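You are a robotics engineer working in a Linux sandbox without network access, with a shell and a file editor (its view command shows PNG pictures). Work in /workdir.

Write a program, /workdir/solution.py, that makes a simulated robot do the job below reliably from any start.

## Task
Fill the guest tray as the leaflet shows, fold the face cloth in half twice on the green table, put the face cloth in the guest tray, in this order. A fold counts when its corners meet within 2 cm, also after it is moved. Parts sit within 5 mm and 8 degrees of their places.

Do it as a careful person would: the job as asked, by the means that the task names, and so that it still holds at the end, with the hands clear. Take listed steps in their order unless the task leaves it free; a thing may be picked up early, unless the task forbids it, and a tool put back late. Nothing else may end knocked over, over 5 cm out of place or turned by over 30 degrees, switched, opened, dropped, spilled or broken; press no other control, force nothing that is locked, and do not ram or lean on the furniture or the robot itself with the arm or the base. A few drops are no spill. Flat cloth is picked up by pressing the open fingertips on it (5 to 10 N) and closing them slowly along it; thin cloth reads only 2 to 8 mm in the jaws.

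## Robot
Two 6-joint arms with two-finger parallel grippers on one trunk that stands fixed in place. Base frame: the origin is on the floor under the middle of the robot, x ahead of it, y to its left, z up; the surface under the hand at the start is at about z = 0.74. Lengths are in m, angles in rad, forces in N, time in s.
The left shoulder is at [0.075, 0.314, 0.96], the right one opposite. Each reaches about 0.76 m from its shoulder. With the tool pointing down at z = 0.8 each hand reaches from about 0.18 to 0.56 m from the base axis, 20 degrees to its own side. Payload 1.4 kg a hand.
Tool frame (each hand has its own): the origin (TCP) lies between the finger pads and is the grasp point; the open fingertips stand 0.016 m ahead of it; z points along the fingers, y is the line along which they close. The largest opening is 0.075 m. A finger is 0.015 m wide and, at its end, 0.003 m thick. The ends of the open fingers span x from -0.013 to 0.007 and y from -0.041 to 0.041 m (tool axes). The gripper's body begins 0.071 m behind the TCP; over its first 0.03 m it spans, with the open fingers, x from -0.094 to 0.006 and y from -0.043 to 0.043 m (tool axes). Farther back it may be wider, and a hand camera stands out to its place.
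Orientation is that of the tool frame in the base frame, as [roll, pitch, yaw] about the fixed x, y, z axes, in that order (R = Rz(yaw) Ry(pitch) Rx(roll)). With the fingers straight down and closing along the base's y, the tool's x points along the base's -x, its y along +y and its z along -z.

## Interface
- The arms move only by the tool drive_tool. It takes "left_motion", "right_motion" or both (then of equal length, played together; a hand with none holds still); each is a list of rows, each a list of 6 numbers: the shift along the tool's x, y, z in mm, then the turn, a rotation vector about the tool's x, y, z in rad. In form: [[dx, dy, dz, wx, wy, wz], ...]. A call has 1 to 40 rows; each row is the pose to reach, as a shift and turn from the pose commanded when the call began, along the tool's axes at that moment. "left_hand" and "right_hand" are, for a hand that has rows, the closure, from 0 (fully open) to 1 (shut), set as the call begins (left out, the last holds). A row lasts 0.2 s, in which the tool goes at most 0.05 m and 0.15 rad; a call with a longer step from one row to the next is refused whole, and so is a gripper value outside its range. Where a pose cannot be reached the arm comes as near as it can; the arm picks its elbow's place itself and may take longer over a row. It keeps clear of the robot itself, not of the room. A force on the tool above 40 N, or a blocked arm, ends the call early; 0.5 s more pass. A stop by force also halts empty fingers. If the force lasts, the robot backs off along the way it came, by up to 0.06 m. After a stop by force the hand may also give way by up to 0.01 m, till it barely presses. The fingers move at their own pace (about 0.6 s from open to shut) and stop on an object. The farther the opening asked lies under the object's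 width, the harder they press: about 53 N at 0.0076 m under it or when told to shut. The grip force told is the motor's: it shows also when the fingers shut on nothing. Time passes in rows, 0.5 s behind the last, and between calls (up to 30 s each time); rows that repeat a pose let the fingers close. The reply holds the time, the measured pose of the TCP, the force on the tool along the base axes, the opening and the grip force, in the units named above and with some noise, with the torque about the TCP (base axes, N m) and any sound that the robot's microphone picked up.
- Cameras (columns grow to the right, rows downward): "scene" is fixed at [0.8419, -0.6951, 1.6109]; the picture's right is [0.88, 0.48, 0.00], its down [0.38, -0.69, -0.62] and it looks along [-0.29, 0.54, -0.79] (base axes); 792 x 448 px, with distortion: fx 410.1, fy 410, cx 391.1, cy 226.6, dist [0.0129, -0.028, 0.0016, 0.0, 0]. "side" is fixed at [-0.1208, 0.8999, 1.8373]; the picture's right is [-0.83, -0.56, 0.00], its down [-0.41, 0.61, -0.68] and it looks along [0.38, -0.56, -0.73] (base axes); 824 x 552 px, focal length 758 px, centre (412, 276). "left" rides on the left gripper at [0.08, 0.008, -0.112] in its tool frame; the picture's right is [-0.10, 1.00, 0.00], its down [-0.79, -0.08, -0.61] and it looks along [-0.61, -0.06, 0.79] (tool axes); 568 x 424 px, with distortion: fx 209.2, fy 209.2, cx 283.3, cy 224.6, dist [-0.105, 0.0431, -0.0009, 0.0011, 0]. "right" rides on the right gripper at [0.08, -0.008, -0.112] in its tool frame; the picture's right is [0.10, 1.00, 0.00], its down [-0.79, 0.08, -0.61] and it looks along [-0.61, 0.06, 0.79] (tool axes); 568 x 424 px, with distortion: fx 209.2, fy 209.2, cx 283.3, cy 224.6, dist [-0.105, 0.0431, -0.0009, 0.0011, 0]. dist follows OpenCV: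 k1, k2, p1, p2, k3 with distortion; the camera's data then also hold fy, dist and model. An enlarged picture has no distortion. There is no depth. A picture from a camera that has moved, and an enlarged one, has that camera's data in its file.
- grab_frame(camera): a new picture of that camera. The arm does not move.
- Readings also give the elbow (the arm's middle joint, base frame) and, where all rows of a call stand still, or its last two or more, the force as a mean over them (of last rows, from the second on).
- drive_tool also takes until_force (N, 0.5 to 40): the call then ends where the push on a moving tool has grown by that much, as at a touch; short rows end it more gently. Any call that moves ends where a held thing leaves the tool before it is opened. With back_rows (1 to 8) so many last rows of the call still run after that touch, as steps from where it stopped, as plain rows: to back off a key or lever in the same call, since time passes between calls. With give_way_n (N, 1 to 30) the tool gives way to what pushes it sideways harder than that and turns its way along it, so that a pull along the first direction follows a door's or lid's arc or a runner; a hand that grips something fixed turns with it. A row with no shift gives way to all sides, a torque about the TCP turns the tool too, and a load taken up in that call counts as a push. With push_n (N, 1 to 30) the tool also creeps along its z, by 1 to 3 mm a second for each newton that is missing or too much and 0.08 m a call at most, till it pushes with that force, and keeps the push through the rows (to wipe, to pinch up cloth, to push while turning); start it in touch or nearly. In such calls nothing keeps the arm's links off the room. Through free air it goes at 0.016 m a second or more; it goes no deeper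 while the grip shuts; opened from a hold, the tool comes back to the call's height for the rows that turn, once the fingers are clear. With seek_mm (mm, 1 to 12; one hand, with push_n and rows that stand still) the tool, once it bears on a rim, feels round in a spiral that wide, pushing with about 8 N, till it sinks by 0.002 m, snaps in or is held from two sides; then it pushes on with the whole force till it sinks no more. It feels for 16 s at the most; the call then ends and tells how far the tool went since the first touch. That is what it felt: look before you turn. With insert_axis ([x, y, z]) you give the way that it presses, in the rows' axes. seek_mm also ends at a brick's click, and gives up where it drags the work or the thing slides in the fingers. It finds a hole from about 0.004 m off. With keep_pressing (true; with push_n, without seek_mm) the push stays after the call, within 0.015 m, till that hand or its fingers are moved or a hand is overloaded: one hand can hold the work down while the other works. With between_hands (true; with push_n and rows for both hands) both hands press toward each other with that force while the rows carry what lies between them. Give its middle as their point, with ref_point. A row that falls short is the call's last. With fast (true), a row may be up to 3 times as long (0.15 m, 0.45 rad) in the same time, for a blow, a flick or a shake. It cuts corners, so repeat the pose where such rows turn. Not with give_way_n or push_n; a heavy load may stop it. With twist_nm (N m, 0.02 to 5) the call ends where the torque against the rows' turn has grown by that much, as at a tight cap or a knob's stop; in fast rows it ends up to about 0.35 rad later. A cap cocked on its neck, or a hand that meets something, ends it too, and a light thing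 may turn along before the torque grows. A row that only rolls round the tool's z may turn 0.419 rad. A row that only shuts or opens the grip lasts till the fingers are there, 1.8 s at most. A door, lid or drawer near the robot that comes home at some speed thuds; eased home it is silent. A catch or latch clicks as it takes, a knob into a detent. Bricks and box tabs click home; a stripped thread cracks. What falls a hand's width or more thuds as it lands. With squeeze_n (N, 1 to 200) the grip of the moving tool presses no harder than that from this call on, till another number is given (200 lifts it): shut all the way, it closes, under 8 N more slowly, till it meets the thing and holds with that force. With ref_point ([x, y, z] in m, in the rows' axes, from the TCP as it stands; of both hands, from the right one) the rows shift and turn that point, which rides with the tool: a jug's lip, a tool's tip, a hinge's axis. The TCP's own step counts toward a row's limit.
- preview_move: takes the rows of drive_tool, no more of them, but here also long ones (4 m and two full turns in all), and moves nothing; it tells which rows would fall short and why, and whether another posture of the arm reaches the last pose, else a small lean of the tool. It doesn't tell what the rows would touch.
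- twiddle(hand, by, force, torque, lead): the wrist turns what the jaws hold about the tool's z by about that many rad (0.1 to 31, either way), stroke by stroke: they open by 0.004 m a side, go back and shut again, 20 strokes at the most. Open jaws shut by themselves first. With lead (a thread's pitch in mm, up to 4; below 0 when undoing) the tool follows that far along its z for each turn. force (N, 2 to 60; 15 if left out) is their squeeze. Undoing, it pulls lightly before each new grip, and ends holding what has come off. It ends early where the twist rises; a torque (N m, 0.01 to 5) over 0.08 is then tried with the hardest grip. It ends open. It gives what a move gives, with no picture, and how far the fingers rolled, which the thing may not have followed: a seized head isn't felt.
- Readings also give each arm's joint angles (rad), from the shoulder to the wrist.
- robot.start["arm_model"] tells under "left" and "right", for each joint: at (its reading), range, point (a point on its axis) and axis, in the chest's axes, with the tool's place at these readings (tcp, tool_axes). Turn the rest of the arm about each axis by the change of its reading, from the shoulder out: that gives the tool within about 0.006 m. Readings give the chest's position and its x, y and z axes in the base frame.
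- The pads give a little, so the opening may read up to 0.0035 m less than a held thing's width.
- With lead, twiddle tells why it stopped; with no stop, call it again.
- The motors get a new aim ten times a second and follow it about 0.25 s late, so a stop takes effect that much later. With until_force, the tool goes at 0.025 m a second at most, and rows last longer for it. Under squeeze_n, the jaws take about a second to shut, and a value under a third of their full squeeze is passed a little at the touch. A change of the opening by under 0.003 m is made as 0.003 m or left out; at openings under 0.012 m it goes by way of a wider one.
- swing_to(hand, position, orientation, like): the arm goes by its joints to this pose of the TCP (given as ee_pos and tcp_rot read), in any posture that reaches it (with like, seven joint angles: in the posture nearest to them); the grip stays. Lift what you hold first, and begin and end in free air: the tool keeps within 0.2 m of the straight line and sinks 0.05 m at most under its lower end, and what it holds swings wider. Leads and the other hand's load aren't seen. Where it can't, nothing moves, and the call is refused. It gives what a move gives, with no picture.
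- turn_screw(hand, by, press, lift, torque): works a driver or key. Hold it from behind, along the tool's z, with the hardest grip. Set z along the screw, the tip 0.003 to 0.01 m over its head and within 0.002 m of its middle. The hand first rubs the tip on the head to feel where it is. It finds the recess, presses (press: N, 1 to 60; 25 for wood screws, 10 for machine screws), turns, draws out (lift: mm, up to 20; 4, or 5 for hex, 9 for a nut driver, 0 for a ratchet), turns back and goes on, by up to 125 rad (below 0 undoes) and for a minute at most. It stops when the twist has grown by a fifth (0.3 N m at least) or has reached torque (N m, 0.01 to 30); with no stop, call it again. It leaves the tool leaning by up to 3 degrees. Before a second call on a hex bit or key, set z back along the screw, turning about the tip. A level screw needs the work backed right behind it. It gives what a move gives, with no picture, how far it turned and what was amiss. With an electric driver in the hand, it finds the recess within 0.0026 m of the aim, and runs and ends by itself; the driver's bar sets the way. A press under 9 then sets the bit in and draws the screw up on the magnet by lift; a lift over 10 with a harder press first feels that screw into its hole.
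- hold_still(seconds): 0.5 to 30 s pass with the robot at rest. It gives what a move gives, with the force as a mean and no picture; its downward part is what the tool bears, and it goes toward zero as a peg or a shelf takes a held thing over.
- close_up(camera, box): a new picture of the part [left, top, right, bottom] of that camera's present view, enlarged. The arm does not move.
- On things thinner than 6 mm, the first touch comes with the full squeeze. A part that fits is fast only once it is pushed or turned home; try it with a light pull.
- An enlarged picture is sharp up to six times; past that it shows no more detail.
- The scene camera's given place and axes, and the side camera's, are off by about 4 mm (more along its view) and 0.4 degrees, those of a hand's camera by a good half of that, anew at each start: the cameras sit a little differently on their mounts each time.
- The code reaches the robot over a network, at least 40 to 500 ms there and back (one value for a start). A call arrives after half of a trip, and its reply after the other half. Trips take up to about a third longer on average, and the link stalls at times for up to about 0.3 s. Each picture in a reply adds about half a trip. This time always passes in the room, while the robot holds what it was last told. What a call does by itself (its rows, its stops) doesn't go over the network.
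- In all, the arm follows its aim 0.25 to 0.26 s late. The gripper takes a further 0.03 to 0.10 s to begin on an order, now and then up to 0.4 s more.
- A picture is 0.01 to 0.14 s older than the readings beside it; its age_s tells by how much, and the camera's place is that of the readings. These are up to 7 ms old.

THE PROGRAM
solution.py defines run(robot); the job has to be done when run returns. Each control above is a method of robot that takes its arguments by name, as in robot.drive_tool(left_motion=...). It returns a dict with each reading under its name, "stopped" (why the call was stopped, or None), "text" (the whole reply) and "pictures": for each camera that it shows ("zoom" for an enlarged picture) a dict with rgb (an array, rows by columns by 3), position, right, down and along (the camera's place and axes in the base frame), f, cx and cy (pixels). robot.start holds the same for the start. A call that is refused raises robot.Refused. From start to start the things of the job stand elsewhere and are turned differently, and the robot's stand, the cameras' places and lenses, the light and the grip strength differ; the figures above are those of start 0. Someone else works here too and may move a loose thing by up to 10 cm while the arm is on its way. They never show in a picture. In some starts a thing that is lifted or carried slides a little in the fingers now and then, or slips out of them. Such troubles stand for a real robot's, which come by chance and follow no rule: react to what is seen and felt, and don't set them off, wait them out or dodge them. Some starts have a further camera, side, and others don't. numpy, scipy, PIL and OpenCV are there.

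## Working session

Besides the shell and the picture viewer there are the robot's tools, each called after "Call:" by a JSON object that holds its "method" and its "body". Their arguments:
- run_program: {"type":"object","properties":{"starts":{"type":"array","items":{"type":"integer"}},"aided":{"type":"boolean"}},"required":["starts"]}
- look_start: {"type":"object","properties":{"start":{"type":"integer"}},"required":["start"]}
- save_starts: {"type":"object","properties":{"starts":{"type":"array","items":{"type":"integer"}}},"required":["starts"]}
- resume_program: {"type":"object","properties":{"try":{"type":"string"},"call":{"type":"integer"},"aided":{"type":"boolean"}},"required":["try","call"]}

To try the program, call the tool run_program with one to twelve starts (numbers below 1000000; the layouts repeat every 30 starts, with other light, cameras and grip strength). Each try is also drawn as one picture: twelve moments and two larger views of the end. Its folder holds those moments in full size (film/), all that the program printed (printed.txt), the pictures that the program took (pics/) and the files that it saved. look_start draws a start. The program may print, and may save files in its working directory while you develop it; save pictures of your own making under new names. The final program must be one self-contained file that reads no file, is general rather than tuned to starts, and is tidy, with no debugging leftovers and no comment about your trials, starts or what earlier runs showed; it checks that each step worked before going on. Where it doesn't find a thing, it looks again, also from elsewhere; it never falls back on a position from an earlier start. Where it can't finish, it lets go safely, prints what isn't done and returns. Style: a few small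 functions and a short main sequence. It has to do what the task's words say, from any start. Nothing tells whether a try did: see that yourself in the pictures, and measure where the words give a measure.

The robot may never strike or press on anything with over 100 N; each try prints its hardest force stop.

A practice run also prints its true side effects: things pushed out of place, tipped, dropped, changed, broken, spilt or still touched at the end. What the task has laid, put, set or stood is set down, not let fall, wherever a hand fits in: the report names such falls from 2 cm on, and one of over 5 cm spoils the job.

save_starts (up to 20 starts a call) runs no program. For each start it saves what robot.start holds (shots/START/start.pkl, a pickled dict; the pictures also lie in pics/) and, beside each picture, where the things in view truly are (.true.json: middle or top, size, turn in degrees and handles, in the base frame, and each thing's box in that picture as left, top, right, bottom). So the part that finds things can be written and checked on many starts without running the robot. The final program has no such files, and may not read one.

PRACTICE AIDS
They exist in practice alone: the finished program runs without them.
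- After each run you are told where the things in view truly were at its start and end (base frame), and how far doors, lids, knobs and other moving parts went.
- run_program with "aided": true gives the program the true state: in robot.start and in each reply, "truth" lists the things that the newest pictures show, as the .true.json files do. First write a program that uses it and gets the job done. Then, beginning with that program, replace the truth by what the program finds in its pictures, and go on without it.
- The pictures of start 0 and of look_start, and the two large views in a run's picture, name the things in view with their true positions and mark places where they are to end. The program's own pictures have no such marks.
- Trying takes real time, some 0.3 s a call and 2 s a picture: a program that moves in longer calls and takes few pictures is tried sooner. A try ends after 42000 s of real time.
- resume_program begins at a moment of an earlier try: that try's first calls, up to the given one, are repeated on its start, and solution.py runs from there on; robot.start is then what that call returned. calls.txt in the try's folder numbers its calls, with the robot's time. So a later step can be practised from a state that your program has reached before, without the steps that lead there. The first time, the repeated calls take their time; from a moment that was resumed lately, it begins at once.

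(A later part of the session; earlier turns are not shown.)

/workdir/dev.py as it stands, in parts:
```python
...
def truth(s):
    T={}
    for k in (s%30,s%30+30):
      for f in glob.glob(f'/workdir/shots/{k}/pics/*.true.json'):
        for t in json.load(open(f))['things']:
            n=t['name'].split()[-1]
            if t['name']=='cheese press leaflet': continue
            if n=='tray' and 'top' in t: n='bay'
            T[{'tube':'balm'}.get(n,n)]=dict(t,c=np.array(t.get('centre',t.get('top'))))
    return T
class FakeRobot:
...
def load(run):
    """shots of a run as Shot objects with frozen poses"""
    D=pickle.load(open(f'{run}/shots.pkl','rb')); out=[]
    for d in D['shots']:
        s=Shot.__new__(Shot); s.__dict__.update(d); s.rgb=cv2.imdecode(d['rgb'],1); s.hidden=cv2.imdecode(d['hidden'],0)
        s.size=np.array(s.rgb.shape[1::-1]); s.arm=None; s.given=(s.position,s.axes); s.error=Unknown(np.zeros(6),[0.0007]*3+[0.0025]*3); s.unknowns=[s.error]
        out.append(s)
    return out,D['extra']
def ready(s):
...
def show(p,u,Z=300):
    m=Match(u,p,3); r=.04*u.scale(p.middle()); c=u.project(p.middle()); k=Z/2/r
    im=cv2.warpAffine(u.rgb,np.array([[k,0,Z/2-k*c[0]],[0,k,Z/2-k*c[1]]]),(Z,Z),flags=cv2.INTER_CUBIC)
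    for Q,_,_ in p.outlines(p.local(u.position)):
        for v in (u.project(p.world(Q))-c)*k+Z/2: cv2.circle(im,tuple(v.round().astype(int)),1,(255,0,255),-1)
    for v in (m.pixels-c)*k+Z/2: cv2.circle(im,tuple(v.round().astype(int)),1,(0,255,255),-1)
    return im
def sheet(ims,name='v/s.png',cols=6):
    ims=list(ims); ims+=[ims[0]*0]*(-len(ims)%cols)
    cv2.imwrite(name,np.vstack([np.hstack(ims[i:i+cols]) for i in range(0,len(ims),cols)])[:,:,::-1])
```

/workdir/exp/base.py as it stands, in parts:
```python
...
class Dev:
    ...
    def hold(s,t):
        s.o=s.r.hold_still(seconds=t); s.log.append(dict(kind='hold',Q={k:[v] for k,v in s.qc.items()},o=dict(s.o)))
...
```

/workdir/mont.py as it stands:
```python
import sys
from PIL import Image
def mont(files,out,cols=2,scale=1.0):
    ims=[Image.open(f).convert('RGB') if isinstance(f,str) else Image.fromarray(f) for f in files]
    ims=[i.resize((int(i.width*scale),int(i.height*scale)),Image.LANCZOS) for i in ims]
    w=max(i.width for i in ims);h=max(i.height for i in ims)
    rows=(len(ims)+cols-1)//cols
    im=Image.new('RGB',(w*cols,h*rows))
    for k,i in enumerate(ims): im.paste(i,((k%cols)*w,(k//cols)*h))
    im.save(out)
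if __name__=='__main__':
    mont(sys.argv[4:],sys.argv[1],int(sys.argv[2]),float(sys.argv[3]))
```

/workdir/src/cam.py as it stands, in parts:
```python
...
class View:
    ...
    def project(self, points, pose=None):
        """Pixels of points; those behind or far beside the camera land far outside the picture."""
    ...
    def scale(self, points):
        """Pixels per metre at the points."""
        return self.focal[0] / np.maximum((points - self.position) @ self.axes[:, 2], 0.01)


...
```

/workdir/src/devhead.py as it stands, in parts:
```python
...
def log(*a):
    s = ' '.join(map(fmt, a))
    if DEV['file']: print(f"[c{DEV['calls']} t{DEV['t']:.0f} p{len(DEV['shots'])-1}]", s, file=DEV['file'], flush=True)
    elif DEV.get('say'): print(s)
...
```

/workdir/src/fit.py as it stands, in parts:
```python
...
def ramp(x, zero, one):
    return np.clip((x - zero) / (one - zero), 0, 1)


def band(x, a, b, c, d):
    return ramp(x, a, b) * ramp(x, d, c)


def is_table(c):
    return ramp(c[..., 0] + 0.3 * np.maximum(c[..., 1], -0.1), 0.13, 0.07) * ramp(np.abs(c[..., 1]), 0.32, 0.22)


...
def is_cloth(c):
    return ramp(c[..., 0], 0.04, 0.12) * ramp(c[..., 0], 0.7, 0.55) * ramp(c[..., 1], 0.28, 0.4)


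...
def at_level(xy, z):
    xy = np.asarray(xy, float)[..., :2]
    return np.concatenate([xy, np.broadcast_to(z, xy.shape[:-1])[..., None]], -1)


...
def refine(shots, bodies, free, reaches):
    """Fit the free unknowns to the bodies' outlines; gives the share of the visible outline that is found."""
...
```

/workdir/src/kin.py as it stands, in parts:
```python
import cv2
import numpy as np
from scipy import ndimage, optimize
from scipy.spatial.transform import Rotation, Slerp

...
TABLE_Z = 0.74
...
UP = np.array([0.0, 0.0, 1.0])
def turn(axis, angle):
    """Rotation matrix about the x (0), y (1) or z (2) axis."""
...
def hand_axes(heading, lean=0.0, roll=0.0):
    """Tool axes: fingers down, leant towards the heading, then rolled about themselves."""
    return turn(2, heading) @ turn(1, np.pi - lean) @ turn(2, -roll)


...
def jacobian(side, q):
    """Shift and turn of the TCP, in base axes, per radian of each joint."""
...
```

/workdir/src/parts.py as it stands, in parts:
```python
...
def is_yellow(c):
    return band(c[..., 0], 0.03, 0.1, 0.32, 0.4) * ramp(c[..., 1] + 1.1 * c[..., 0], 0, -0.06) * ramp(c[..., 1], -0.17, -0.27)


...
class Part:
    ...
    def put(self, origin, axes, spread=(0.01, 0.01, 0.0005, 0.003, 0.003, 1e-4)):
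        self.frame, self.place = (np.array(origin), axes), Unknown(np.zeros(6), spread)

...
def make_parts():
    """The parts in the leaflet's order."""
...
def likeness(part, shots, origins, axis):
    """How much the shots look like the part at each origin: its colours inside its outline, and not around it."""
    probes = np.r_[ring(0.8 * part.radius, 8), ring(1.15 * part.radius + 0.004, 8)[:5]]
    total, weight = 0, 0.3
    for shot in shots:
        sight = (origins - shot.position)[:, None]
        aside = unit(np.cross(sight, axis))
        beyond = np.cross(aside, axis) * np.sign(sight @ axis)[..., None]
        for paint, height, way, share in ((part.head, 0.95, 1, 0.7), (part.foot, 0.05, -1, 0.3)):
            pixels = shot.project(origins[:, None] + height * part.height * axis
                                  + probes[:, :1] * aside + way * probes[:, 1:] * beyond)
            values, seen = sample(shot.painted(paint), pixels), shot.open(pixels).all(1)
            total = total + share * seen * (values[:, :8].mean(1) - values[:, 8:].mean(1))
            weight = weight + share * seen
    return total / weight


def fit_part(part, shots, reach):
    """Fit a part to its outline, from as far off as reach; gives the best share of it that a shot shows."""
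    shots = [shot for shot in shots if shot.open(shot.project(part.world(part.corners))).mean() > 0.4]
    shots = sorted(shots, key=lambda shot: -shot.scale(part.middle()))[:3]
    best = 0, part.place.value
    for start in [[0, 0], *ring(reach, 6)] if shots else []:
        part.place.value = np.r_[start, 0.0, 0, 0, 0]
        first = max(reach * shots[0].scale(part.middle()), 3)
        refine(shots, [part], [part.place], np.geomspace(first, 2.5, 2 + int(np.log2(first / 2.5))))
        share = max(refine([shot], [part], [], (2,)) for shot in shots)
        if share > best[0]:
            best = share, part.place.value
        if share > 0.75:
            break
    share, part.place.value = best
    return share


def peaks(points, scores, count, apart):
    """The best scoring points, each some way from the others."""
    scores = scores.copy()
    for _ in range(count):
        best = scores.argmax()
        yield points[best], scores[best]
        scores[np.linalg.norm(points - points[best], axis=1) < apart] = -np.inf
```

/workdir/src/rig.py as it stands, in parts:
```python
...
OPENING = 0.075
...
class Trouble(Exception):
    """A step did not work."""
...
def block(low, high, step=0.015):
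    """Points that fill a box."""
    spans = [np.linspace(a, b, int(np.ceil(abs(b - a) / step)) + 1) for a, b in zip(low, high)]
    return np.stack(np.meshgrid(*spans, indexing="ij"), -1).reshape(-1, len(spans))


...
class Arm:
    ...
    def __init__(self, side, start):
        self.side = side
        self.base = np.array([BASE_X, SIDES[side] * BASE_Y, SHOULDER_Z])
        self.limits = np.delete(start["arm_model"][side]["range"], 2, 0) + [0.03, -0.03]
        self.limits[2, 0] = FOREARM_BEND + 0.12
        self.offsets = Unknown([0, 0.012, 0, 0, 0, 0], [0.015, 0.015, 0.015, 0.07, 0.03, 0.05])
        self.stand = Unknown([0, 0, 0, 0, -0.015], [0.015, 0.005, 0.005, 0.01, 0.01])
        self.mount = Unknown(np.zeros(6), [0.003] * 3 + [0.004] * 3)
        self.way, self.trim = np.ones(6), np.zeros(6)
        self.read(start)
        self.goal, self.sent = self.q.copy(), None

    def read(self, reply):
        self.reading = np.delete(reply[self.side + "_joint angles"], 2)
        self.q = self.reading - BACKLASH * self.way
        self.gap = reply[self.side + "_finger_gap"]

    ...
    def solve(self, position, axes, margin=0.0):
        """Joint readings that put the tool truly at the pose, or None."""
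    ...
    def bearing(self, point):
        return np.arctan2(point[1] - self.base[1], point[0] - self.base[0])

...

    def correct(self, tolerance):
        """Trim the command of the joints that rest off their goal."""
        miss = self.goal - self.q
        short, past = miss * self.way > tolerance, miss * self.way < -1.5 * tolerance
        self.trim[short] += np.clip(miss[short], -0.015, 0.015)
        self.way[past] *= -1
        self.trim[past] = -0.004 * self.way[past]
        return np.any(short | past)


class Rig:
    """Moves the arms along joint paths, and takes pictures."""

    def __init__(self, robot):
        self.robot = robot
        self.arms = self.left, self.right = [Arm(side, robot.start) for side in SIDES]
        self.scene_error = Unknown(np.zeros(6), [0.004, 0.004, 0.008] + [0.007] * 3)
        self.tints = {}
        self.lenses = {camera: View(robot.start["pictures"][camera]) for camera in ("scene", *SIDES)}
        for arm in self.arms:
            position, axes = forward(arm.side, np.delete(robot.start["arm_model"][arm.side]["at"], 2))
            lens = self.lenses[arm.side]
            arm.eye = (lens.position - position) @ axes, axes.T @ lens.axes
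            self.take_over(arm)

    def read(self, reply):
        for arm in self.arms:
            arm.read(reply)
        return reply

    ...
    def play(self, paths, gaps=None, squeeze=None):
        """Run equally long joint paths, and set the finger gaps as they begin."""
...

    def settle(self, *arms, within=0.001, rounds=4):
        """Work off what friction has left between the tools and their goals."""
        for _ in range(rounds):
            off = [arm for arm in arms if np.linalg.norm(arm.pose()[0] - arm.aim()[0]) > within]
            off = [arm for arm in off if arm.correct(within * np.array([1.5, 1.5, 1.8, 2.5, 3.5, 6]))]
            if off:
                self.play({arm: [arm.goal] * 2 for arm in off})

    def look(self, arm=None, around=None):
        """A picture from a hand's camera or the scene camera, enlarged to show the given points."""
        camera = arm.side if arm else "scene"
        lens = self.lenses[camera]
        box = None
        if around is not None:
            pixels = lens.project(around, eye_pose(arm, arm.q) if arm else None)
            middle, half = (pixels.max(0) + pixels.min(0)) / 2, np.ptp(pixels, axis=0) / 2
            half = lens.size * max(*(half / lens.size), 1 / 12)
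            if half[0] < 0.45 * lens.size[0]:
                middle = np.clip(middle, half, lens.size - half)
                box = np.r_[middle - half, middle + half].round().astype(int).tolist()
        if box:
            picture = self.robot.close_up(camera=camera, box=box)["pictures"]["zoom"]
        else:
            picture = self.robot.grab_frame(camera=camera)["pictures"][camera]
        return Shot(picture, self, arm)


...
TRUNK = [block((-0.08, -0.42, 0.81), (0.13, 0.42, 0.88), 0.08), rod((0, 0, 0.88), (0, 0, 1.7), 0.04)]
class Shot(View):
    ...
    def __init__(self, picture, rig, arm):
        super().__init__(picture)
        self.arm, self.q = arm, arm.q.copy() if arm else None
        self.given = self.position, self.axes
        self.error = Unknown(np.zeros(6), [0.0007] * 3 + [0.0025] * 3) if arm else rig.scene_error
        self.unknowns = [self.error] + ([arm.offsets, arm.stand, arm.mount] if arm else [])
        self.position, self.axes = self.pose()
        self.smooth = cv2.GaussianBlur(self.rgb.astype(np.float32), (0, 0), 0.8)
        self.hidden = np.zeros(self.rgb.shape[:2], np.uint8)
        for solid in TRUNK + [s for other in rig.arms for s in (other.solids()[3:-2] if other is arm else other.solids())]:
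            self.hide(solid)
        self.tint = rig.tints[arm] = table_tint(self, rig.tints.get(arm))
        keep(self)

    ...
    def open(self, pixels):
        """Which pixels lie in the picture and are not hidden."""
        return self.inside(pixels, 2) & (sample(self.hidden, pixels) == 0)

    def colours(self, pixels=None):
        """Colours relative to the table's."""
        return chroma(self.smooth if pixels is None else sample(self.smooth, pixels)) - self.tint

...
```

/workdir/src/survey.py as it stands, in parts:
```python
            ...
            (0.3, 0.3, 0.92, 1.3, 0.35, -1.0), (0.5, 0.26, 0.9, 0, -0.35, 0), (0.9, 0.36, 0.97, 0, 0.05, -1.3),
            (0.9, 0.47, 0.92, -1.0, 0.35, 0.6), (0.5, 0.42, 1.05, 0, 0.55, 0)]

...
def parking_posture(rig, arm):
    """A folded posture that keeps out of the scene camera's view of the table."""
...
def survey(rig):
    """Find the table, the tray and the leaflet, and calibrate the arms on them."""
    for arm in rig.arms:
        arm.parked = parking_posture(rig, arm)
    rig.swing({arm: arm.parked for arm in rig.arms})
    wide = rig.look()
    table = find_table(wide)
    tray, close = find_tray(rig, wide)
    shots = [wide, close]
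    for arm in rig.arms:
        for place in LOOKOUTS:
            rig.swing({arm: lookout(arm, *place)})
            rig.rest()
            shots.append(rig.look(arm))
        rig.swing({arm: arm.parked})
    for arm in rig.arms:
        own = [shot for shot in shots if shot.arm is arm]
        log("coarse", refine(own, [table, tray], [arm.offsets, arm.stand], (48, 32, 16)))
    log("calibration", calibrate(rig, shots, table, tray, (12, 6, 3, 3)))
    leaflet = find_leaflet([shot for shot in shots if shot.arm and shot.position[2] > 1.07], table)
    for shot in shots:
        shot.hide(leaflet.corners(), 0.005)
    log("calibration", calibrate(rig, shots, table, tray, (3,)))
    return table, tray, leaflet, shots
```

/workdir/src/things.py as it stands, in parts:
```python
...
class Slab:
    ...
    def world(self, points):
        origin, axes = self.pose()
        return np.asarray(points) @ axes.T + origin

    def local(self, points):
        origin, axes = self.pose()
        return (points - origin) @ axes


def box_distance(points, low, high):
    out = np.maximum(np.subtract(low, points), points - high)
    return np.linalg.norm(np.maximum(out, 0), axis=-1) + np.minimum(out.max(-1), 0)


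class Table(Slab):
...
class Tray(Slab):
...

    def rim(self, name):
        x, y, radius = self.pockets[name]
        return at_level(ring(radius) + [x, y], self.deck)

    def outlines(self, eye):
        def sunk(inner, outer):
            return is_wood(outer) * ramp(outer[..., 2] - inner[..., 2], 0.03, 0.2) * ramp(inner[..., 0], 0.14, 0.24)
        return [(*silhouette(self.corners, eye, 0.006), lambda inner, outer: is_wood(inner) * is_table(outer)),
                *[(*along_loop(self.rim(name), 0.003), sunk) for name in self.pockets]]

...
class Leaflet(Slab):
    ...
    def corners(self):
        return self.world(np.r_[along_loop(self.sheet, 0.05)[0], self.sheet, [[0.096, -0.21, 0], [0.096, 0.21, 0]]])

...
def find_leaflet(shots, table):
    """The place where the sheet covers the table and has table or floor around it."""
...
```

```bash
cd /workdir && python3 - <<'E'
p='/workdir/src/parts.py'; s=open(p).read()
s=s.replace("""    return band(c[..., 0], 0.03, 0.1, 0.32, 0.4) * ramp(c[..., 1] + 1.1 * c[..., 0], 0, -0.06) * ramp(c[..., 1], -0.17, -0.27)""",
"""    return (ramp(c[..., 0] + 0.4 * np.maximum(c[..., 2], 0), 0.03, 0.1) * ramp(c[..., 0], 0.4, 0.32)
            * ramp(c[..., 1] + 1.1 * c[..., 0], 0, -0.06) * ramp(c[..., 1], -0.17, -0.27))""")
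open(p,'w').write(s)
p='/workdir/src/survey.py'; s=open(p).read()
s=s.replace("(0.5, 0.42, 1.05, 0, 0.55, 0)]","(0.5, 0.42, 1.05, 0, 0.55, 0), (0.7, 0.6, 0.89, 0, 0.65, 0)]")
open(p,'w').write(s)
E
python3 - <<'E'
import pickle,numpy as np
s=pickle.load(open('/workdir/shots/0/start.pkl','rb'))
print(s.keys()); print(s['arm_model']['left']['range']); print(s['text'][:200])
E
ls runs/; ls runs/009_start11/film
```

```text
dict_keys(['stopped', 'text', 't', 'left_ee_pos', 'left_tcp_rot', 'left_wrist_force', 'left_torque', 'left_finger_gap', 'left_gripper_force', 'left_joint angles', 'left_elbow', 'right_ee_pos', 'right_tcp_rot', 'right_wrist_force', 'right_torque', 'right_finger_gap', 'right_gripper_force', 'right_joint angles', 'right_elbow', 'chest position', 'chest axes', 'pictures', 'arm_model'])
[[-2.58309, 3.01942], [-1.53589, 2.05949], [0.0, 0.0], [0.03491, 3.05433], [-1.53589, 1.53589], [0.03491, 3.10669], [-2.05949, 2.05949]]
t: 0.0
left_ee_pos: [0.2954, 0.5571, 0.9594]
left_tcp_rot: [3.127, 0.007, -3.126]
left_wrist_force: [-0.2, -0.1, 1.0]
left_torque: [0.01, -0.01, 0.01]
left_finger_gap: 0.075
left_gripper_force: 0.0
le
003_start0
003_start1
003_start18
004_start0
005_start0
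005_start1
005_start2
006_start0
006_start2
007_start22
007_start27
007_start6
008_start36
009_start0
009_start11
009_start14
009_start18
009_start20
009_start3
009_start4
009_start9
00_0s.png
01_5s.png
02_17s.png
03_22s.png
04_34s.png
05_45s.png
06_59s.png
07_70s.png
08_83s.png
09_90s.png
10_103s.png
11_111s.png
```

View /workdir/runs/009_start11/film.png

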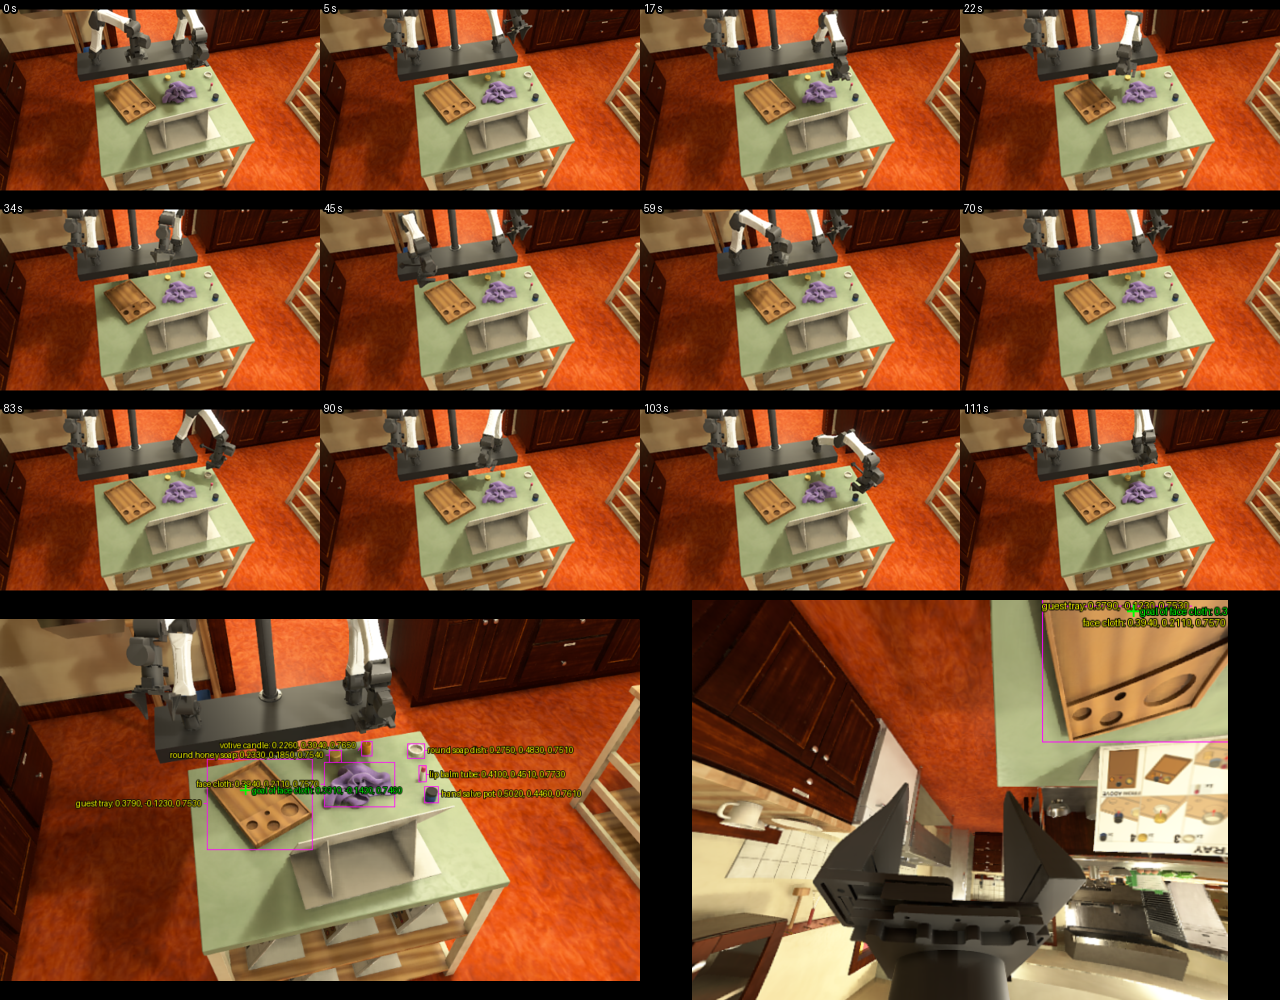

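```bash
cd /workdir && cat > src/scene.py <<'E'


# ----------------------------------------------------------------- the scene

class Heap:
    """The space that the crumpled cloth may fill: what looks like cloth from somewhere and bare from nowhere."""

    def __init__(self, cells, shots):
        self.cells = cells[self.filled(cells, shots) > 0.5]
        self.tree = cKDTree(np.r_[self.cells, [[0, 0, 0]]])

    @staticmethod
    def filled(cells, shots):
        cloth = bare = 0
        for shot in shots:
            c, seen = shot.colours(shot.project(cells)), shot.sees(cells)
            cloth = cloth + seen * is_cloth(c) * ramp(c[:, 2], -1.8, -1.4) / min(len(shots), 2)
            bare = np.maximum(bare, seen * (1 - is_cloth(c)) * ramp(c[:, 1], 0.15, 0.05) * np.maximum(is_table(c), ramp(c[:, 0], 0.2, 0.3)))
        return np.minimum(cloth, 1) - 2 * bare

    def clearance(self, points):
        """Distance to the cloth, which may be brushed."""
        gap = np.minimum(self.tree.query(points, distance_upper_bound=0.06)[0], 0.06) - 0.006
        return np.maximum(gap, 0.009 + 0.3 * gap)


class Scene:
    """Where everything is."""

    def __init__(self, rig, table, tray, leaflet):
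        self.rig, self.table, self.tray, self.leaflet = rig, table, tray, leaflet
        self.parts, self.heap = make_parts(), None

    def spots(self, step, inset=0.0):
        """A grid on the table around the leaflet."""
        spots = self.table.world(at_level(block(inset - self.table.size / 2, self.table.size / 2 - inset, step), 0))
        return spots[self.leaflet.clearance(spots) > inset]

    def clearances(self, points, but=None):
        """Distances from points to each thing on the table."""
        return [points[..., 2] - TABLE_Z, self.tray.clearance(points), self.leaflet.clearance(points) - 0.012,
                *[part.clearance(points) - 0.003 for part in self.parts if part.frame and part is not but],
                *([self.heap.clearance(points)] if self.heap and self.heap is not but else [])]

    def room(self, arm, q, gap=None, but=None):
        """What is free around the links, the fingers, the gripper's body and the load, thing by thing."""
        solids = arm.solids(q, gap)
        groups = [np.concatenate(solids[a:b]) for a, b in ((1, 3), (3, 9), (9, 13))]
        if arm.load:
            but = arm.load
            origin, axes = carried(arm.pose(q), arm.hold)
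            groups.append(but.corners[::4] @ axes.T + origin)
        points, firsts = np.concatenate(groups), np.cumsum([0] + [len(group) for group in groups[:-1]])
        gaps = np.minimum.reduceat(self.clearances(points, but) + [self.rig.clearance(arm, points)], firsts, 1)
        return gaps - [0.008, 0.001, 0.007, 0.0][:len(groups)]

    def seat(self, part):
        """Where a part's foot belongs, and how deep it lies under the rim around it."""
        if part.name == "soap":
            return self.parts[0].world([0, 0, 0.005]), 0.017
        return self.tray.world([*self.tray.pockets[part.name][:2], self.tray.floor]), self.tray.deck - self.tray.floor

    def locate(self, part, shots):
        """Find a loose part where it was or else anywhere on the table; tells whether it is seen."""
        def evidence(pose):
            part.put(*pose)
            share = fit_part(part, shots, 0.005)
            origin, axes = part.pose()
            return share + likeness(part, shots, origin[None], axes[:, 2])[0], (origin, axes)
        before = part.frame and part.pose()
        best = evidence((at_level(before[0], TABLE_Z), np.eye(3))) if before else (0, None)
        if best[0] < 1.1:
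            spots = self.spots(0.006)
            found = peaks(spots, likeness(part, shots, spots, UP), 4, 0.015)
            best = max([best] + [evidence((spot, np.eye(3))) for spot, score in found if score > 0.2], key=first)
        pose = best[1] if best[0] > 0.92 else before
        log("locate", part.name, best[0], pose and pose[0])
        part.frame = None
        if pose:
            part.put(*pose)
        return best[0] > 0.92

    def follow_tray(self, shots):
        """Fit the tray, with what is in it, where it was; tells whether it is there."""
        stowed = [part for part in self.parts if part.stowed]
        places = [self.tray.local(part.pose()[0]) for part in stowed]
        tray = Tray(self.tray.place.value, [part.name for part in stowed])
        reach = max(0.008 * shot.scale(tray.pose()[0]) for shot in shots)
        share = refine(shots, [tray], [tray.place] + [shot.error for shot in shots if shot.arm], np.geomspace(max(reach, 4), 2.5, 4))
        log("tray", share, tray.place.value)
        if share > 0.35:
            self.tray = tray
            for part, place in zip(stowed, places):
                part.put(tray.world(place), part.pose()[1])
        return share > 0.35

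    def loose(self):
        return [part for part in self.parts if not part.stowed and all(arm.load is not part for arm in self.rig.arms)]

    def update(self, shots):
        """Take in new shots; gives the loose parts that they don't show."""
        if len(shots) > 2:
            cells = (self.spots(0.01)[:, None] + np.outer(np.arange(0.004, 0.07, 0.01), UP)).reshape(-1, 3)
            self.heap = Heap(cells, shots)
            log("heap", len(self.heap.cells), self.heap.cells.min(0), self.heap.cells.max(0))
        return [part for part in self.loose() if not self.locate(part, shots)]

    def overview(self):
        return self.rig.look(None, self.table.world(block((-0.35, -0.45, 0), (0.25, 0.45, 0.06), 1)))


def first(pair):
    return pair[0]


def carried(tool, hold):
    """A held part's pose, from the tool's pose and the tool's pose in the part's frame."""
    axes = tool[1] @ hold[1].T
    return tool[0] - axes @ hold[0], axes


# -------------------------------------------------------------- free movement

DRAWN_IN = np.array([0.0, 0.0, 1.3, 1.4, 0.0, 0.0])
DETOURS = sorted(itertools.product((0, 0.1, 0.25, 0.5, 1), repeat=2), key=sum)


def joint_path(knots, step):
    return [q for a, b in zip(knots, knots[1:]) for q in np.linspace(a, b, 2 + int(np.abs(b - a).max() / step))[1:]]


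def route(scene, arm, goal, gap=None):
    """The postures on the most direct way to the goal that keeps clear of everything."""
    enough = min(0.02, *[scene.room(arm, q, gap).min() - 0.002 for q in (arm.goal, goal)])
    ways = []
    for shares in DETOURS:
        knots = [arm.goal, *[q + share * (DRAWN_IN - q) * [0, 1, 1, 1, 0, 0] for q, share in zip((arm.goal, goal), shares)], goal]
        ways.append((min(scene.room(arm, q, gap).min() for q in joint_path(knots, 0.05)), knots))
        if ways[-1][0] >= enough:
            break
    room, knots = max(ways, key=first)
    if room < min(enough, 0.003):
        raise Trouble("there is no free way")
    return knots


def travel(scene, arm, goal, gap=None):
    """Bring an arm to rest at a posture."""
    if goal is None:
        raise Trouble("a pose is out of reach")
    if np.abs(goal - arm.goal).max() > 1e-6:
        knots = route(scene, arm, goal, gap)
        path = joint_path(knots, 0.1)
        behind = [q for q in [arm.goal] + path if np.abs(q - goal).max() > 1e-6]
        ending = [goal + share * (behind[-1] - goal) for share in (0.3, 0.06, 0, 0)]
        scene.rig.play({arm: behind[1:] + ending}, gap and {arm: gap})
E
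cat > src/stow.py <<'E'


# ----------------------------------------------------------- filling the tray

PINCH = np.array([-0.002, 0.0, 0.01])
HOVER, SQUEEZE = 0.06, 14
LEANS = (0.05, -0.1, 0.2, -0.25, 0.35, 0.5, -0.45, 0.62, 0.72, 0.8, 0.86, 0.92)


def lifted(pose, height):
    return pose[0] + height * UP, pose[1]


def hold_at(part, lean):
    """The tool's pose in the part's frame for a grip with this lean."""
    axes = hand_axes(0, lean)
    return part.grip * UP - axes @ PINCH, axes


def jaws(part, spare):
    return min(2 * (part.radius + spare), OPENING)


def ease(arm, pose):
    """How comfortably an arm reaches a pose and the air above it (0 at best), or None."""
    postures = [arm.solve(*lifted(pose, height), 0.03) for height in (-0.005, HOVER)]
    if any(q is None for q in postures):
        return None
    spare = np.minimum(postures - arm.limits[:, 0], arm.limits[:, 1] - postures).min(0)
    return -np.sum(ramp(spare, np.array([0.2, 0.2, 0.6, 0.2, 0.3, 0.3]), 0) ** 2) - 0.02 * postures[0][5] ** 2


def crowding(scene, arm, pose, part, gap):
    """How close a hand comes to other things on its way down to a pose; infinite if it meets them."""
    room = np.min([scene.room(arm, arm.solve(*lifted(pose, height)), gap, part)[:, :3] for height in (0.006, 0.03, HOVER)], 0)
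    room[0, 2] -= 0.006
    return np.sum(ramp(room, 0.015, 0) ** 2) if room.min() > 0 else np.inf


def best_approach(scene, arm, part, hold, origin, gap):
    """The rating and the tool's pose of the best heading for a hold on a part that stands at origin."""
    turns = [turn(2, arm.bearing(origin) + angle) for angle in np.radians(np.arange(-135, 136, 15))]
    poses = [(origin + axes @ hold[0], axes @ hold[1]) for axes in turns]
    rated = sorted([(e, pose) for pose in poses if (e := ease(arm, pose)) is not None], key=first, reverse=True)
    best = -np.inf, None
    for rating, pose in rated:
        if rating > best[0]:
            best = max(best, (rating - crowding(scene, arm, pose, part, gap), pose), key=first)
    return best


def seating(scene, arm, part, hold):
    """The best approach to the part's seat; only a fairly upright hand sees into it."""
    if not -0.35 < np.arctan2(hold[1][0, 2], -hold[1][2, 2]) < 0.6:
        return -np.inf, None
    return best_approach(scene, arm, part, hold, scene.seat(part)[0] + 0.003 * UP, jaws(part, 0.005))


def seatings(scene, part):
    """The rating of each arm and lean that can seat the part."""
    ratings = {(arm, lean): seating(scene, arm, part, hold_at(part, lean))[0] - 4 * (lean - 0.05) ** 2
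               for arm in scene.rig.arms for lean in LEANS}
    return {key: rating for key, rating in ratings.items() if rating > -np.inf}


def plan_pick(scene, part):
    """The arm and the tool's pose to pick a part, if possible so that it can go straight to its seat."""
    onward = seatings(scene, part)
    by_relay = max(onward.values(), default=0) - 1.0
    options = []
    for arm, lean in itertools.product(scene.rig.arms, LEANS):
        rating, pose = best_approach(scene, arm, part, hold_at(part, lean), part.pose()[0], jaws(part, 0.009))
        options.append((rating - lean ** 2 + max(onward.get((arm, lean), by_relay), by_relay), arm, pose))
    rating, arm, pose = max(options, key=first)
    log("pick", part.name, arm.side, rating, by_relay)
    return arm, pose


def plan_relay(scene, arm, part):
    """The tool's pose to stand a held part where it can be taken anew for its seat."""
    onward = seatings(scene, part)
    taker = max(onward, key=onward.get)[0] if onward else scene.rig.right
    spots = scene.spots(0.02, 0.04)
    free = np.min(scene.clearances(spots + 0.01 * UP, part)[1:], 0) - part.radius
    free[scene.tray.covers(spots)] = 0
    merit = -3 * ramp(free, 0.05, 0) ** 2 - 100 * (free < 0.015)
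    for reacher in (arm, taker):
        merit -= ((np.linalg.norm((spots - reacher.base)[:, :2], axis=1) - 0.38) / 0.15) ** 4
    options = []
    for spot, score in peaks(spots, merit, 8, 0.05):
        rating, pose = best_approach(scene, arm, part, arm.hold, spot, jaws(part, 0.009))
        if pose and score > -100:
            ways = [best_approach(scene, a, part, hold_at(part, lean), spot, jaws(part, 0.009))[0] + onward[a, lean]
                    for a, lean in onward if a is taker]
            options.append((rating + max(ways + [-20]) + 0.2 * score, pose))
    if not options:
        raise Trouble(f"there is no room to stand the {part.name}")
    log("relay", max(options, key=first)[0], max(options, key=first)[1][0])
    return max(options, key=first)[1]
E
python3 - <<'E'
p='/workdir/src/rig.py'; s=open(p).read()
s=s.replace("        self.goal, self.sent = self.q.copy(), None\n","        self.goal, self.sent, self.parked, self.load, self.hold = self.q.copy(), None, None, None, None\n")
a=s.index("    def correct(self"); b=s.index("class Rig:")
s=s[:a]+'''    def nudge(self, step):
        """Aim the resting joints a small step on, with the lead that they were found to need."""
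        back, on = step * self.way < 0, step * self.way > 0
        self.trim += self.goal - self.q
        self.trim[on] = (np.maximum(self.trim * self.way, -0.003) * self.way)[on]
        self.way[back] *= -1
        self.trim[back] = -0.002 * self.way[back]
        self.goal = self.q + step


'''+s[b:]
a=s.index("    def settle(self"); b=s.index("    def look(self")
s=s[:a]+'''    def settle(self, arm, position, within, joints=range(5), weights=(1, 1, 1), rounds=3):
        """Work off what friction has left between the TCP and a position, with as few joints as will do."""
        for _ in range(rounds):
            miss = (position - arm.pose()[0]) * weights
            log("miss", miss * 1000)
            if np.linalg.norm(miss) < within:
                break
            levers = jacobian(arm.side, arm.q)[:3] * np.c_[list(weights)]
            options = []
            for chosen in map(list, itertools.chain(*[itertools.combinations(joints, count) for count in (1, 2, 3)])):
                step = np.zeros(6)
                step[chosen] = np.clip(np.linalg.lstsq(levers[:, chosen], miss, rcond=0.05)[0], -0.04, 0.04)
                cost = np.sum((miss - levers @ step) ** 2) + np.sum((0.002 * levers[:, chosen]) ** 2) + 0.03 ** 2 * step @ step
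                options.append((cost, step))
            step = min(options, key=lambda option: option[0])[1]
            before, way = arm.q.copy(), arm.way.copy()
            arm.nudge(step)
            self.play({arm: [arm.goal] * 3})
            log("nudge", (step * 1000).round(1), ((arm.q - before) * 1000).round(1), way * arm.way, (arm.trim * arm.way * 1000).round(1))

    def clearance(self, arm, points):
        """Distance from points of one arm to the trunk, its own base and the other arm."""
        other = self.left if arm is self.right else self.right
        if not np.array_equal(other.bulk[0], other.goal):
            other.bulk = other.goal.copy(), cKDTree(np.concatenate(other.solids(other.goal)))
        return np.minimum.reduce([box_distance(points, *TRUNK[0][[0, -1]]) - 0.012,
                                  box_distance(points - arm.base, (0, 0, -0.1), (0, 0, 0)) - 0.085,
                                  other.bulk[1].query(points, distance_upper_bound=0.07)[0] - 0.025])

'''+s[b:]
s=s.replace("        self.read(start)\n","        self.read(start)\n        self.bulk = None, None\n")
s=s.replace("        self.tints = {}\n","        self.tints, self.screen = {}, None\n")
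s=s.replace("        self.given = self.position, self.axes\n","        self.given, self.screen = (self.position, self.axes), rig.screen\n")
s=s.replace('''    def colours(self, pixels=None):''','''    def sees(self, points):
        """Which points are hidden neither by the robot nor by the leaflet."""
        ways = self.position - points
        ways = ways * np.minimum(1, 0.27 / np.maximum(ways[..., 2:], 1e-3))
        blocked = [self.screen.clearance(points + share * ways) < 0.01 for share in np.linspace(0.05, 1, 12)]
        return self.open(self.project(points)) & ~np.any(blocked, 0)

    def colours(self, pixels=None):''')
open(p,'w').write(s)
p='/workdir/src/kin.py'; s=open(p).read()
s=s.replace("import cv2\n","import itertools\n\nimport cv2\n").replace("from scipy.spatial.transform","from scipy.spatial import cKDTree\nfrom scipy.spatial.transform")
open(p,'w').write(s)
p='/workdir/src/things.py'; s=open(p).read()
s=s.replace('''    def rim(self, name):''','''    def __init__(self, place, filled=()):
        super().__init__(place)
        self.filled = filled

    def covers(self, points, margin=0.0):
        return box_distance(self.local(points)[..., :2], -self.size / 2, self.size / 2) < margin

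    def rim(self, name):''').replace("sunk) for name in self.pockets]]","sunk) for name in self.pockets if name not in self.filled]]")
open(p,'w').write(s)
p='/workdir/src/parts.py'; s=open(p).read()
s=s.replace("        sight = (origins - shot.position)[:, None]\n","        sight, clear = (origins - shot.position)[:, None], shot.sees(origins + part.height * axis)\n").replace("shot.open(pixels).all(1)\n","shot.open(pixels).all(1) & clear\n")
s=s.replace("shot.open(shot.project(part.world(part.corners))).mean() > 0.4","shot.sees(part.world(part.corners)).mean() > 0.4").replace("first = max(reach","widest = max(reach").replace("geomspace(first,","geomspace(widest,").replace("log2(first /","log2(widest /")
open(p,'w').write(s)
p='/workdir/src/survey.py'; s=open(p).read()
s=s.replace("    leaflet = find_leaflet(","    leaflet = rig.screen = find_leaflet(")
open(p,'w').write(s)
p='/workdir/dev.py'; s=open(p).read()
s=s.replace("        out.append(s)\n","        s.screen=Leaflet(D['extra']['leaflet']); out.append(s)\n")
s+='''
def true_scene(s):
    rig=Rig(FakeRobot(s)); T=truth(s)
    for a in rig.arms: a.parked=a.goal=a.q=parking_posture(rig,a)
    yaw=lambda n:np.radians(T[n]['yaw'])
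    sc=Scene(rig,Table([*T['table']['c'][:2],0]),Tray([*T['tray']['c'][:2],yaw('tray')]),Leaflet([*T['leaflet']['c'][:2],(yaw('leaflet')+np.pi/4)%(np.pi/2)-np.pi/4])); rig.screen=sc.leaflet
    for p in sc.parts: p.put(at_level(T[p.name]['c'],TABLE_Z),np.eye(3))
    h=sc.heap=Heap.__new__(Heap); C=np.array(T['cloth']['corners']+T['cloth']['own_corners'])[:,:2].astype(np.float32); H=cv2.convexHull(C)
    h.cells=np.array([[*g[:2],z] for g in sc.spots(.01) for d in [cv2.pointPolygonTest(H,tuple(g[:2]),True)+.015] if d>0 for z in np.arange(.744,min(T['cloth']['top_z'],.76+d),.01)]); h.tree=cKDTree(h.cells)
    return sc
'''
open(p,'w').write(s)
E
echo "kin cam rig fit things parts survey scene stow" > src/ORDER
cat > /tmp/a.py <<'E'
exec(open('dev.py').read())
def rel(part,pose):
    o,R=part.pose(); A=turn(2,np.arctan2(-pose[1][0,1],pose[1][1,1])); return (pose[0]-o)@A, A.T@pose[1]
lean=lambda h:np.arctan2(h[1][0,2],-h[1][2,2])
for s in map(int,sys.argv[1:]):
    sc=true_scene(s); out=[]; t=time.time()
    for p in sc.parts:
        o=p.name
        for k in range(3):
            arm,pose=plan_pick(sc,p)
            if pose is None: o+=' NOPICK'; break
            rm=sc.room(arm,arm.solve(*pose),jaws(p,.009),p); 
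            route(sc,arm,arm.solve(*lifted(pose,HOVER)))
            arm.load,arm.hold=p,rel(p,pose); o+=f' {arm.side[0]}{lean(arm.hold):.2f}'+(f'!{rm.min()*1000:.0f}' if rm.min()<.006 else '')
            r,to=seating(sc,arm,p,arm.hold); done=to is not None
            if not done: to=plan_relay(sc,arm,p)
            arm.goal=arm.solve(*lifted(pose,HOVER)); route(sc,arm,arm.solve(*lifted(to,HOVER))); arm.goal=arm.parked
            p.put(carried(to,arm.hold)[0],np.eye(3)); arm.load=None
            if done: o+=f' ok{r:.1f}'; break
        p.put(sc.seat(p)[0],np.eye(3)); out.append(o)
    print(s,' | '.join(out),round(time.time()-t),flush=True)
E
export OMP_NUM_THREADS=1; (python3 /tmp/a.py $(seq 0 14) > /tmp/o1 2>&1 &  python3 /tmp/a.py $(seq 15 29) > /tmp/o2 2>&1; wait); cat /tmp/o1 /tmp/o2
```

```text
Traceback (most recent call last):
  File "/tmp/a.py", line 6, in <module>
    sc=true_scene(s); out=[]; t=time.time()
  File "<string>", line 61, in true_scene
KeyError: 'leaflet'
Traceback (most recent call last):
  File "/tmp/a.py", line 6, in <module>
    sc=true_scene(s); out=[]; t=time.time()
  File "<string>", line 61, in true_scene
KeyError: 'leaflet'
```

```bash
cd /workdir && python3 - <<'E'
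import json,glob
for s in range(30):
    L=[t for k in (s,s+30) for f in glob.glob(f'shots/{k}/pics/*.true.json') for t in json.load(open(f))['things'] if 'leaflet' in t['name']]
    print(s,L[:1] if s<2 else len(L),end='; ')
E
sed -i "/cheese press leaflet/d" dev.py
export OMP_NUM_THREADS=1; (python3 /tmp/a.py $(seq 0 14) > /tmp/o1 2>&1 &  python3 /tmp/a.py $(seq 15 29) > /tmp/o2 2>&1; wait); cat /tmp/o1 /tmp/o2
```

```text
0 []; 1 [{'name': 'guest tray leaflet', 'centre': [0.754, -0.163, 0.873], 'size': [0.42, 0.193, 0.265], 'yaw': -94.0, 'tilt': 0, 'foot_top_z': [0.74, 1.005], 'box': [435, 0, 734, 212]}]; 2 0; 3 0; 4 0; 5 0; 6 0; 7 0; 8 0; 9 0; 10 0; 11 4; 12 0; 13 0; 14 0; 15 0; 16 0; 17 0; 18 4; 19 0; 20 0; 21 0; 22 0; 23 0; 24 0; 25 0; 26 4; 27 0; 28 0; 29 0; Traceback (most recent call last):
  File "/tmp/a.py", line 6, in <module>
    sc=true_scene(s); out=[]; t=time.time()
  File "<string>", line 60, in true_scene
KeyError: 'leaflet'
Traceback (most recent call last):
  File "/tmp/a.py", line 6, in <module>
    sc=true_scene(s); out=[]; t=time.time()
  File "<string>", line 60, in true_scene
KeyError: 'leaflet'
```

```bash
cd /workdir && python3 - <<'E'
p='/workdir/dev.py'; s=open(p).read()
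s=s.replace("            if n=='tray' and","            if 'cheese' in t['name']: continue\n            if n=='tray' and")
s=s.replace("    yaw=lambda n:","    T.setdefault('leaflet',dict(c=T['table']['c']+[.23,-.1,0],yaw=-90))\n    yaw=lambda n:")
open(p,'w').write(s)
E
export OMP_NUM_THREADS=1; (python3 /tmp/a.py $(seq 0 14) > /tmp/o1 2>&1 &  python3 /tmp/a.py $(seq 15 29) > /tmp/o2 2>&1; wait); cat /tmp/o1 /tmp/o2
```

```text
0 dish l0.05 r0.05 ok-0.4 | soap l0.20 r0.05 ok-0.9 | pot l0.50 ok-0.4 | candle l0.35 ok-0.1 | balm l0.05 r0.05 ok-0.0 8
1 dish l0.50!6 r0.05 ok-0.4 | soap r0.05 ok-0.9 | pot l0.20 r0.20 ok-0.0 | candle l0.80 r0.05 ok-0.0 | balm r-0.10 ok-0.0 9
2 dish l0.62!5 r0.05 ok-0.4 | soap l0.05 r0.05 ok-0.9 | pot l-0.10 r0.05 ok-0.0 | candle l0.35 ok-0.0 | balm l0.05 r0.05 ok-0.0 10
3 dish l0.05 r0.05 ok-0.4 | soap l0.05 r0.05 ok-1.0 | pot r0.35 ok-0.0 | candle r0.05 ok-0.0 | balm l0.05 r0.05 ok-0.0 9
4 dish l0.05 r0.35 ok-0.6 | soap r-0.25 ok-1.7 | pot l0.05 r0.35 ok-0.1 | candle l0.05 r0.05 ok-0.1 | balm l0.05 r0.05 ok-0.1 7
5 dish l0.50!6 r0.05 ok-0.4 | soap l0.05 r0.05 ok-0.9 | pot l0.50 r0.05 ok-0.0 | candle l0.05 r0.05 ok-0.0 | balm l0.20 r0.05 ok-0.0 11
6 dish l0.92!5 r0.05 ok-0.4 | soap l0.50 r0.05 ok-0.9 | pot l0.80 r0.05 ok-0.0 | candle l0.05 r0.05 ok-0.0 | balm l0.05 r0.05 ok-0.0 10
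7 dish l0.05 r0.35 ok-0.6 | soap l0.05 r-0.25 ok-1.6 | pot l0.35 r0.50 ok-0.0 | candle l0.05 r0.35 ok-0.1 | balm l0.05 r-0.10 ok-0.2 7
8 dish l0.62!5 r0.05 ok-0.4 | soap l-0.10 r0.05 ok-0.9 | pot r0.05 ok-0.0 | candle l0.05 r0.05 ok-0.0 | balm l0.20 r0.05 ok-0.0 9
9 dish l0.20 r0.05 ok-0.4 | soap l0.20 r0.05 ok-0.9 | pot l0.50 ok-0.0 | candle l0.05 r0.05 ok-0.0 | balm l0.05 r0.05 ok-0.0 11
10 dish l-0.10 r0.05 ok-0.4 | soap l-0.10 r0.05 ok-0.9 | pot l0.05 r0.05 ok-0.1 | candle r0.35 ok-0.0 | balm l0.05 r0.05 ok-0.0 9
11 dish l0.05 ok-0.5 | soap l-0.10 ok-1.0 | pot l0.05 r0.20 ok-0.0 | candle l-0.25 r0.05 ok-0.0 | balm l0.05 r0.05 ok-0.0 7
12 dish l0.50!6 r-0.10 ok-0.7 | soap l0.05 r-0.10 ok-1.3 | pot l0.05 r0.20 ok-0.1 | candle l0.20 r0.05 ok-0.0 | balm r0.35 ok-0.0 9
13 dish l0.05 r-0.10 ok-0.5 | soap l0.72 r-0.10 ok-1.0 | pot l0.05 r0.35 ok-0.0 | candle l0.35 r-0.10 ok-0.1 | balm l0.05 r0.05 ok-0.1 9
14 dish l0.05 r0.05 ok-0.5 | soap r-0.10 ok-1.0 | pot r0.35 ok-0.0 | candle r0.35 ok-0.0 | balm l0.05 r0.05 ok-0.0 8
15 dish l0.05 r0.05 ok-0.4 | soap l0.05 r0.05 ok-0.9 | pot l0.35 r0.05 ok-0.0 | candle l0.05 r0.05 ok-0.0 | balm l0.20 r0.05 ok-0.0 11
16 dish l0.05 r0.05 ok-0.4 | soap l0.05 r0.05 ok-0.9 | pot l0.05 r0.05 ok-0.0 | candle r0.35 ok-0.0 | balm l0.05 r0.05 ok-0.0 10
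17 dish l0.35 r0.50!6 ok-0.7 | soap l0.05 l0.05 l0.05 | pot r0.50 ok-0.2 | candle r0.80 r0.35 ok-0.3 | balm r0.50 ok-0.0 6
18 dish r0.05 ok-0.4 | soap l0.50 r0.05 ok-0.9 | pot l0.20 r0.05 ok-0.0 | candle r0.35 ok-0.0 | balm l0.05 r0.05 ok-0.0 9
19 dish l0.05 r0.05 ok-0.4 | soap l0.50 r0.05 ok-0.9 | pot l0.92 r0.05 ok-0.0 | candle l0.50 r0.05 ok-0.0 | balm l0.05 r0.05 ok-0.0 10
20 dish l0.05 r0.20 ok-0.9 | soap l0.05 r-0.10 ok-1.3 | pot l0.92!1 r0.05 ok-0.0 | candle l0.05 r0.05 ok-0.0 | balm l0.05 r0.05 ok-0.0 9
21 dish r0.72!5 r0.05 ok-0.4 | soap r-0.10 ok-1.0 | pot l-0.10 r0.35 ok-0.0 | candle r0.35 ok-0.0 | balm l0.05 r0.05 ok-0.0 9
22 dish l0.50!6 r0.35 ok-0.7 | soap l0.35 r-0.25 ok-1.7 | pot l0.92 r0.35 ok-0.1 | candle l0.05 r0.05 ok-0.1 | balm l0.05 r0.05 ok-0.1 7
23 dish r0.50!6 ok-0.7 | soap l0.50 r-0.10 ok-1.0 | pot l0.05 r0.20 ok-0.0 | candle l0.35 r0.05 ok-0.0 | balm l0.05 r0.05 ok-0.0 8
24 dish l0.05 r0.05 ok-0.4 | soap l0.86 r0.05 ok-0.9 | pot l0.05 r0.05 ok-0.0 | candle l0.05 r0.05 ok-0.0 | balm l0.05 r0.05 ok-0.0 11
25 dish l0.05 r0.05 ok-0.4 | soap r-0.10 ok-0.9 | pot l0.72 r0.05 ok-0.0 | candle l0.20 r0.05 ok-0.0 | balm l0.05 r0.05 ok-0.0 9
26 dish l0.05 r0.05 ok-0.4 | soap r0.05 ok-1.0 | pot l0.05 ok-0.2 | candle l0.05 ok-0.1 | balm l0.35 ok-0.2 7
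27 dish l0.35 ok-0.6 | soap l0.86 r0.05 ok-0.9 | pot l0.35 ok-0.1 | candle l0.05 r0.05 ok-0.0 | balm l0.05 r0.05 ok-0.0 7
28 dish l-0.10 r0.05 ok-0.4 | soap l0.05 r0.05 ok-0.9 | pot l0.35 ok-0.3 | candle l0.05 ok-0.2 | balm l0.05 r0.05 ok-0.0 8
29 dish l0.50!6 r0.05 ok-0.4 | soap r-0.25 ok-1.0 | pot r0.20 ok-0.0 | candle l0.05 r0.05 ok-0.0 | balm l0.05 r0.05 ok-0.0 11
```

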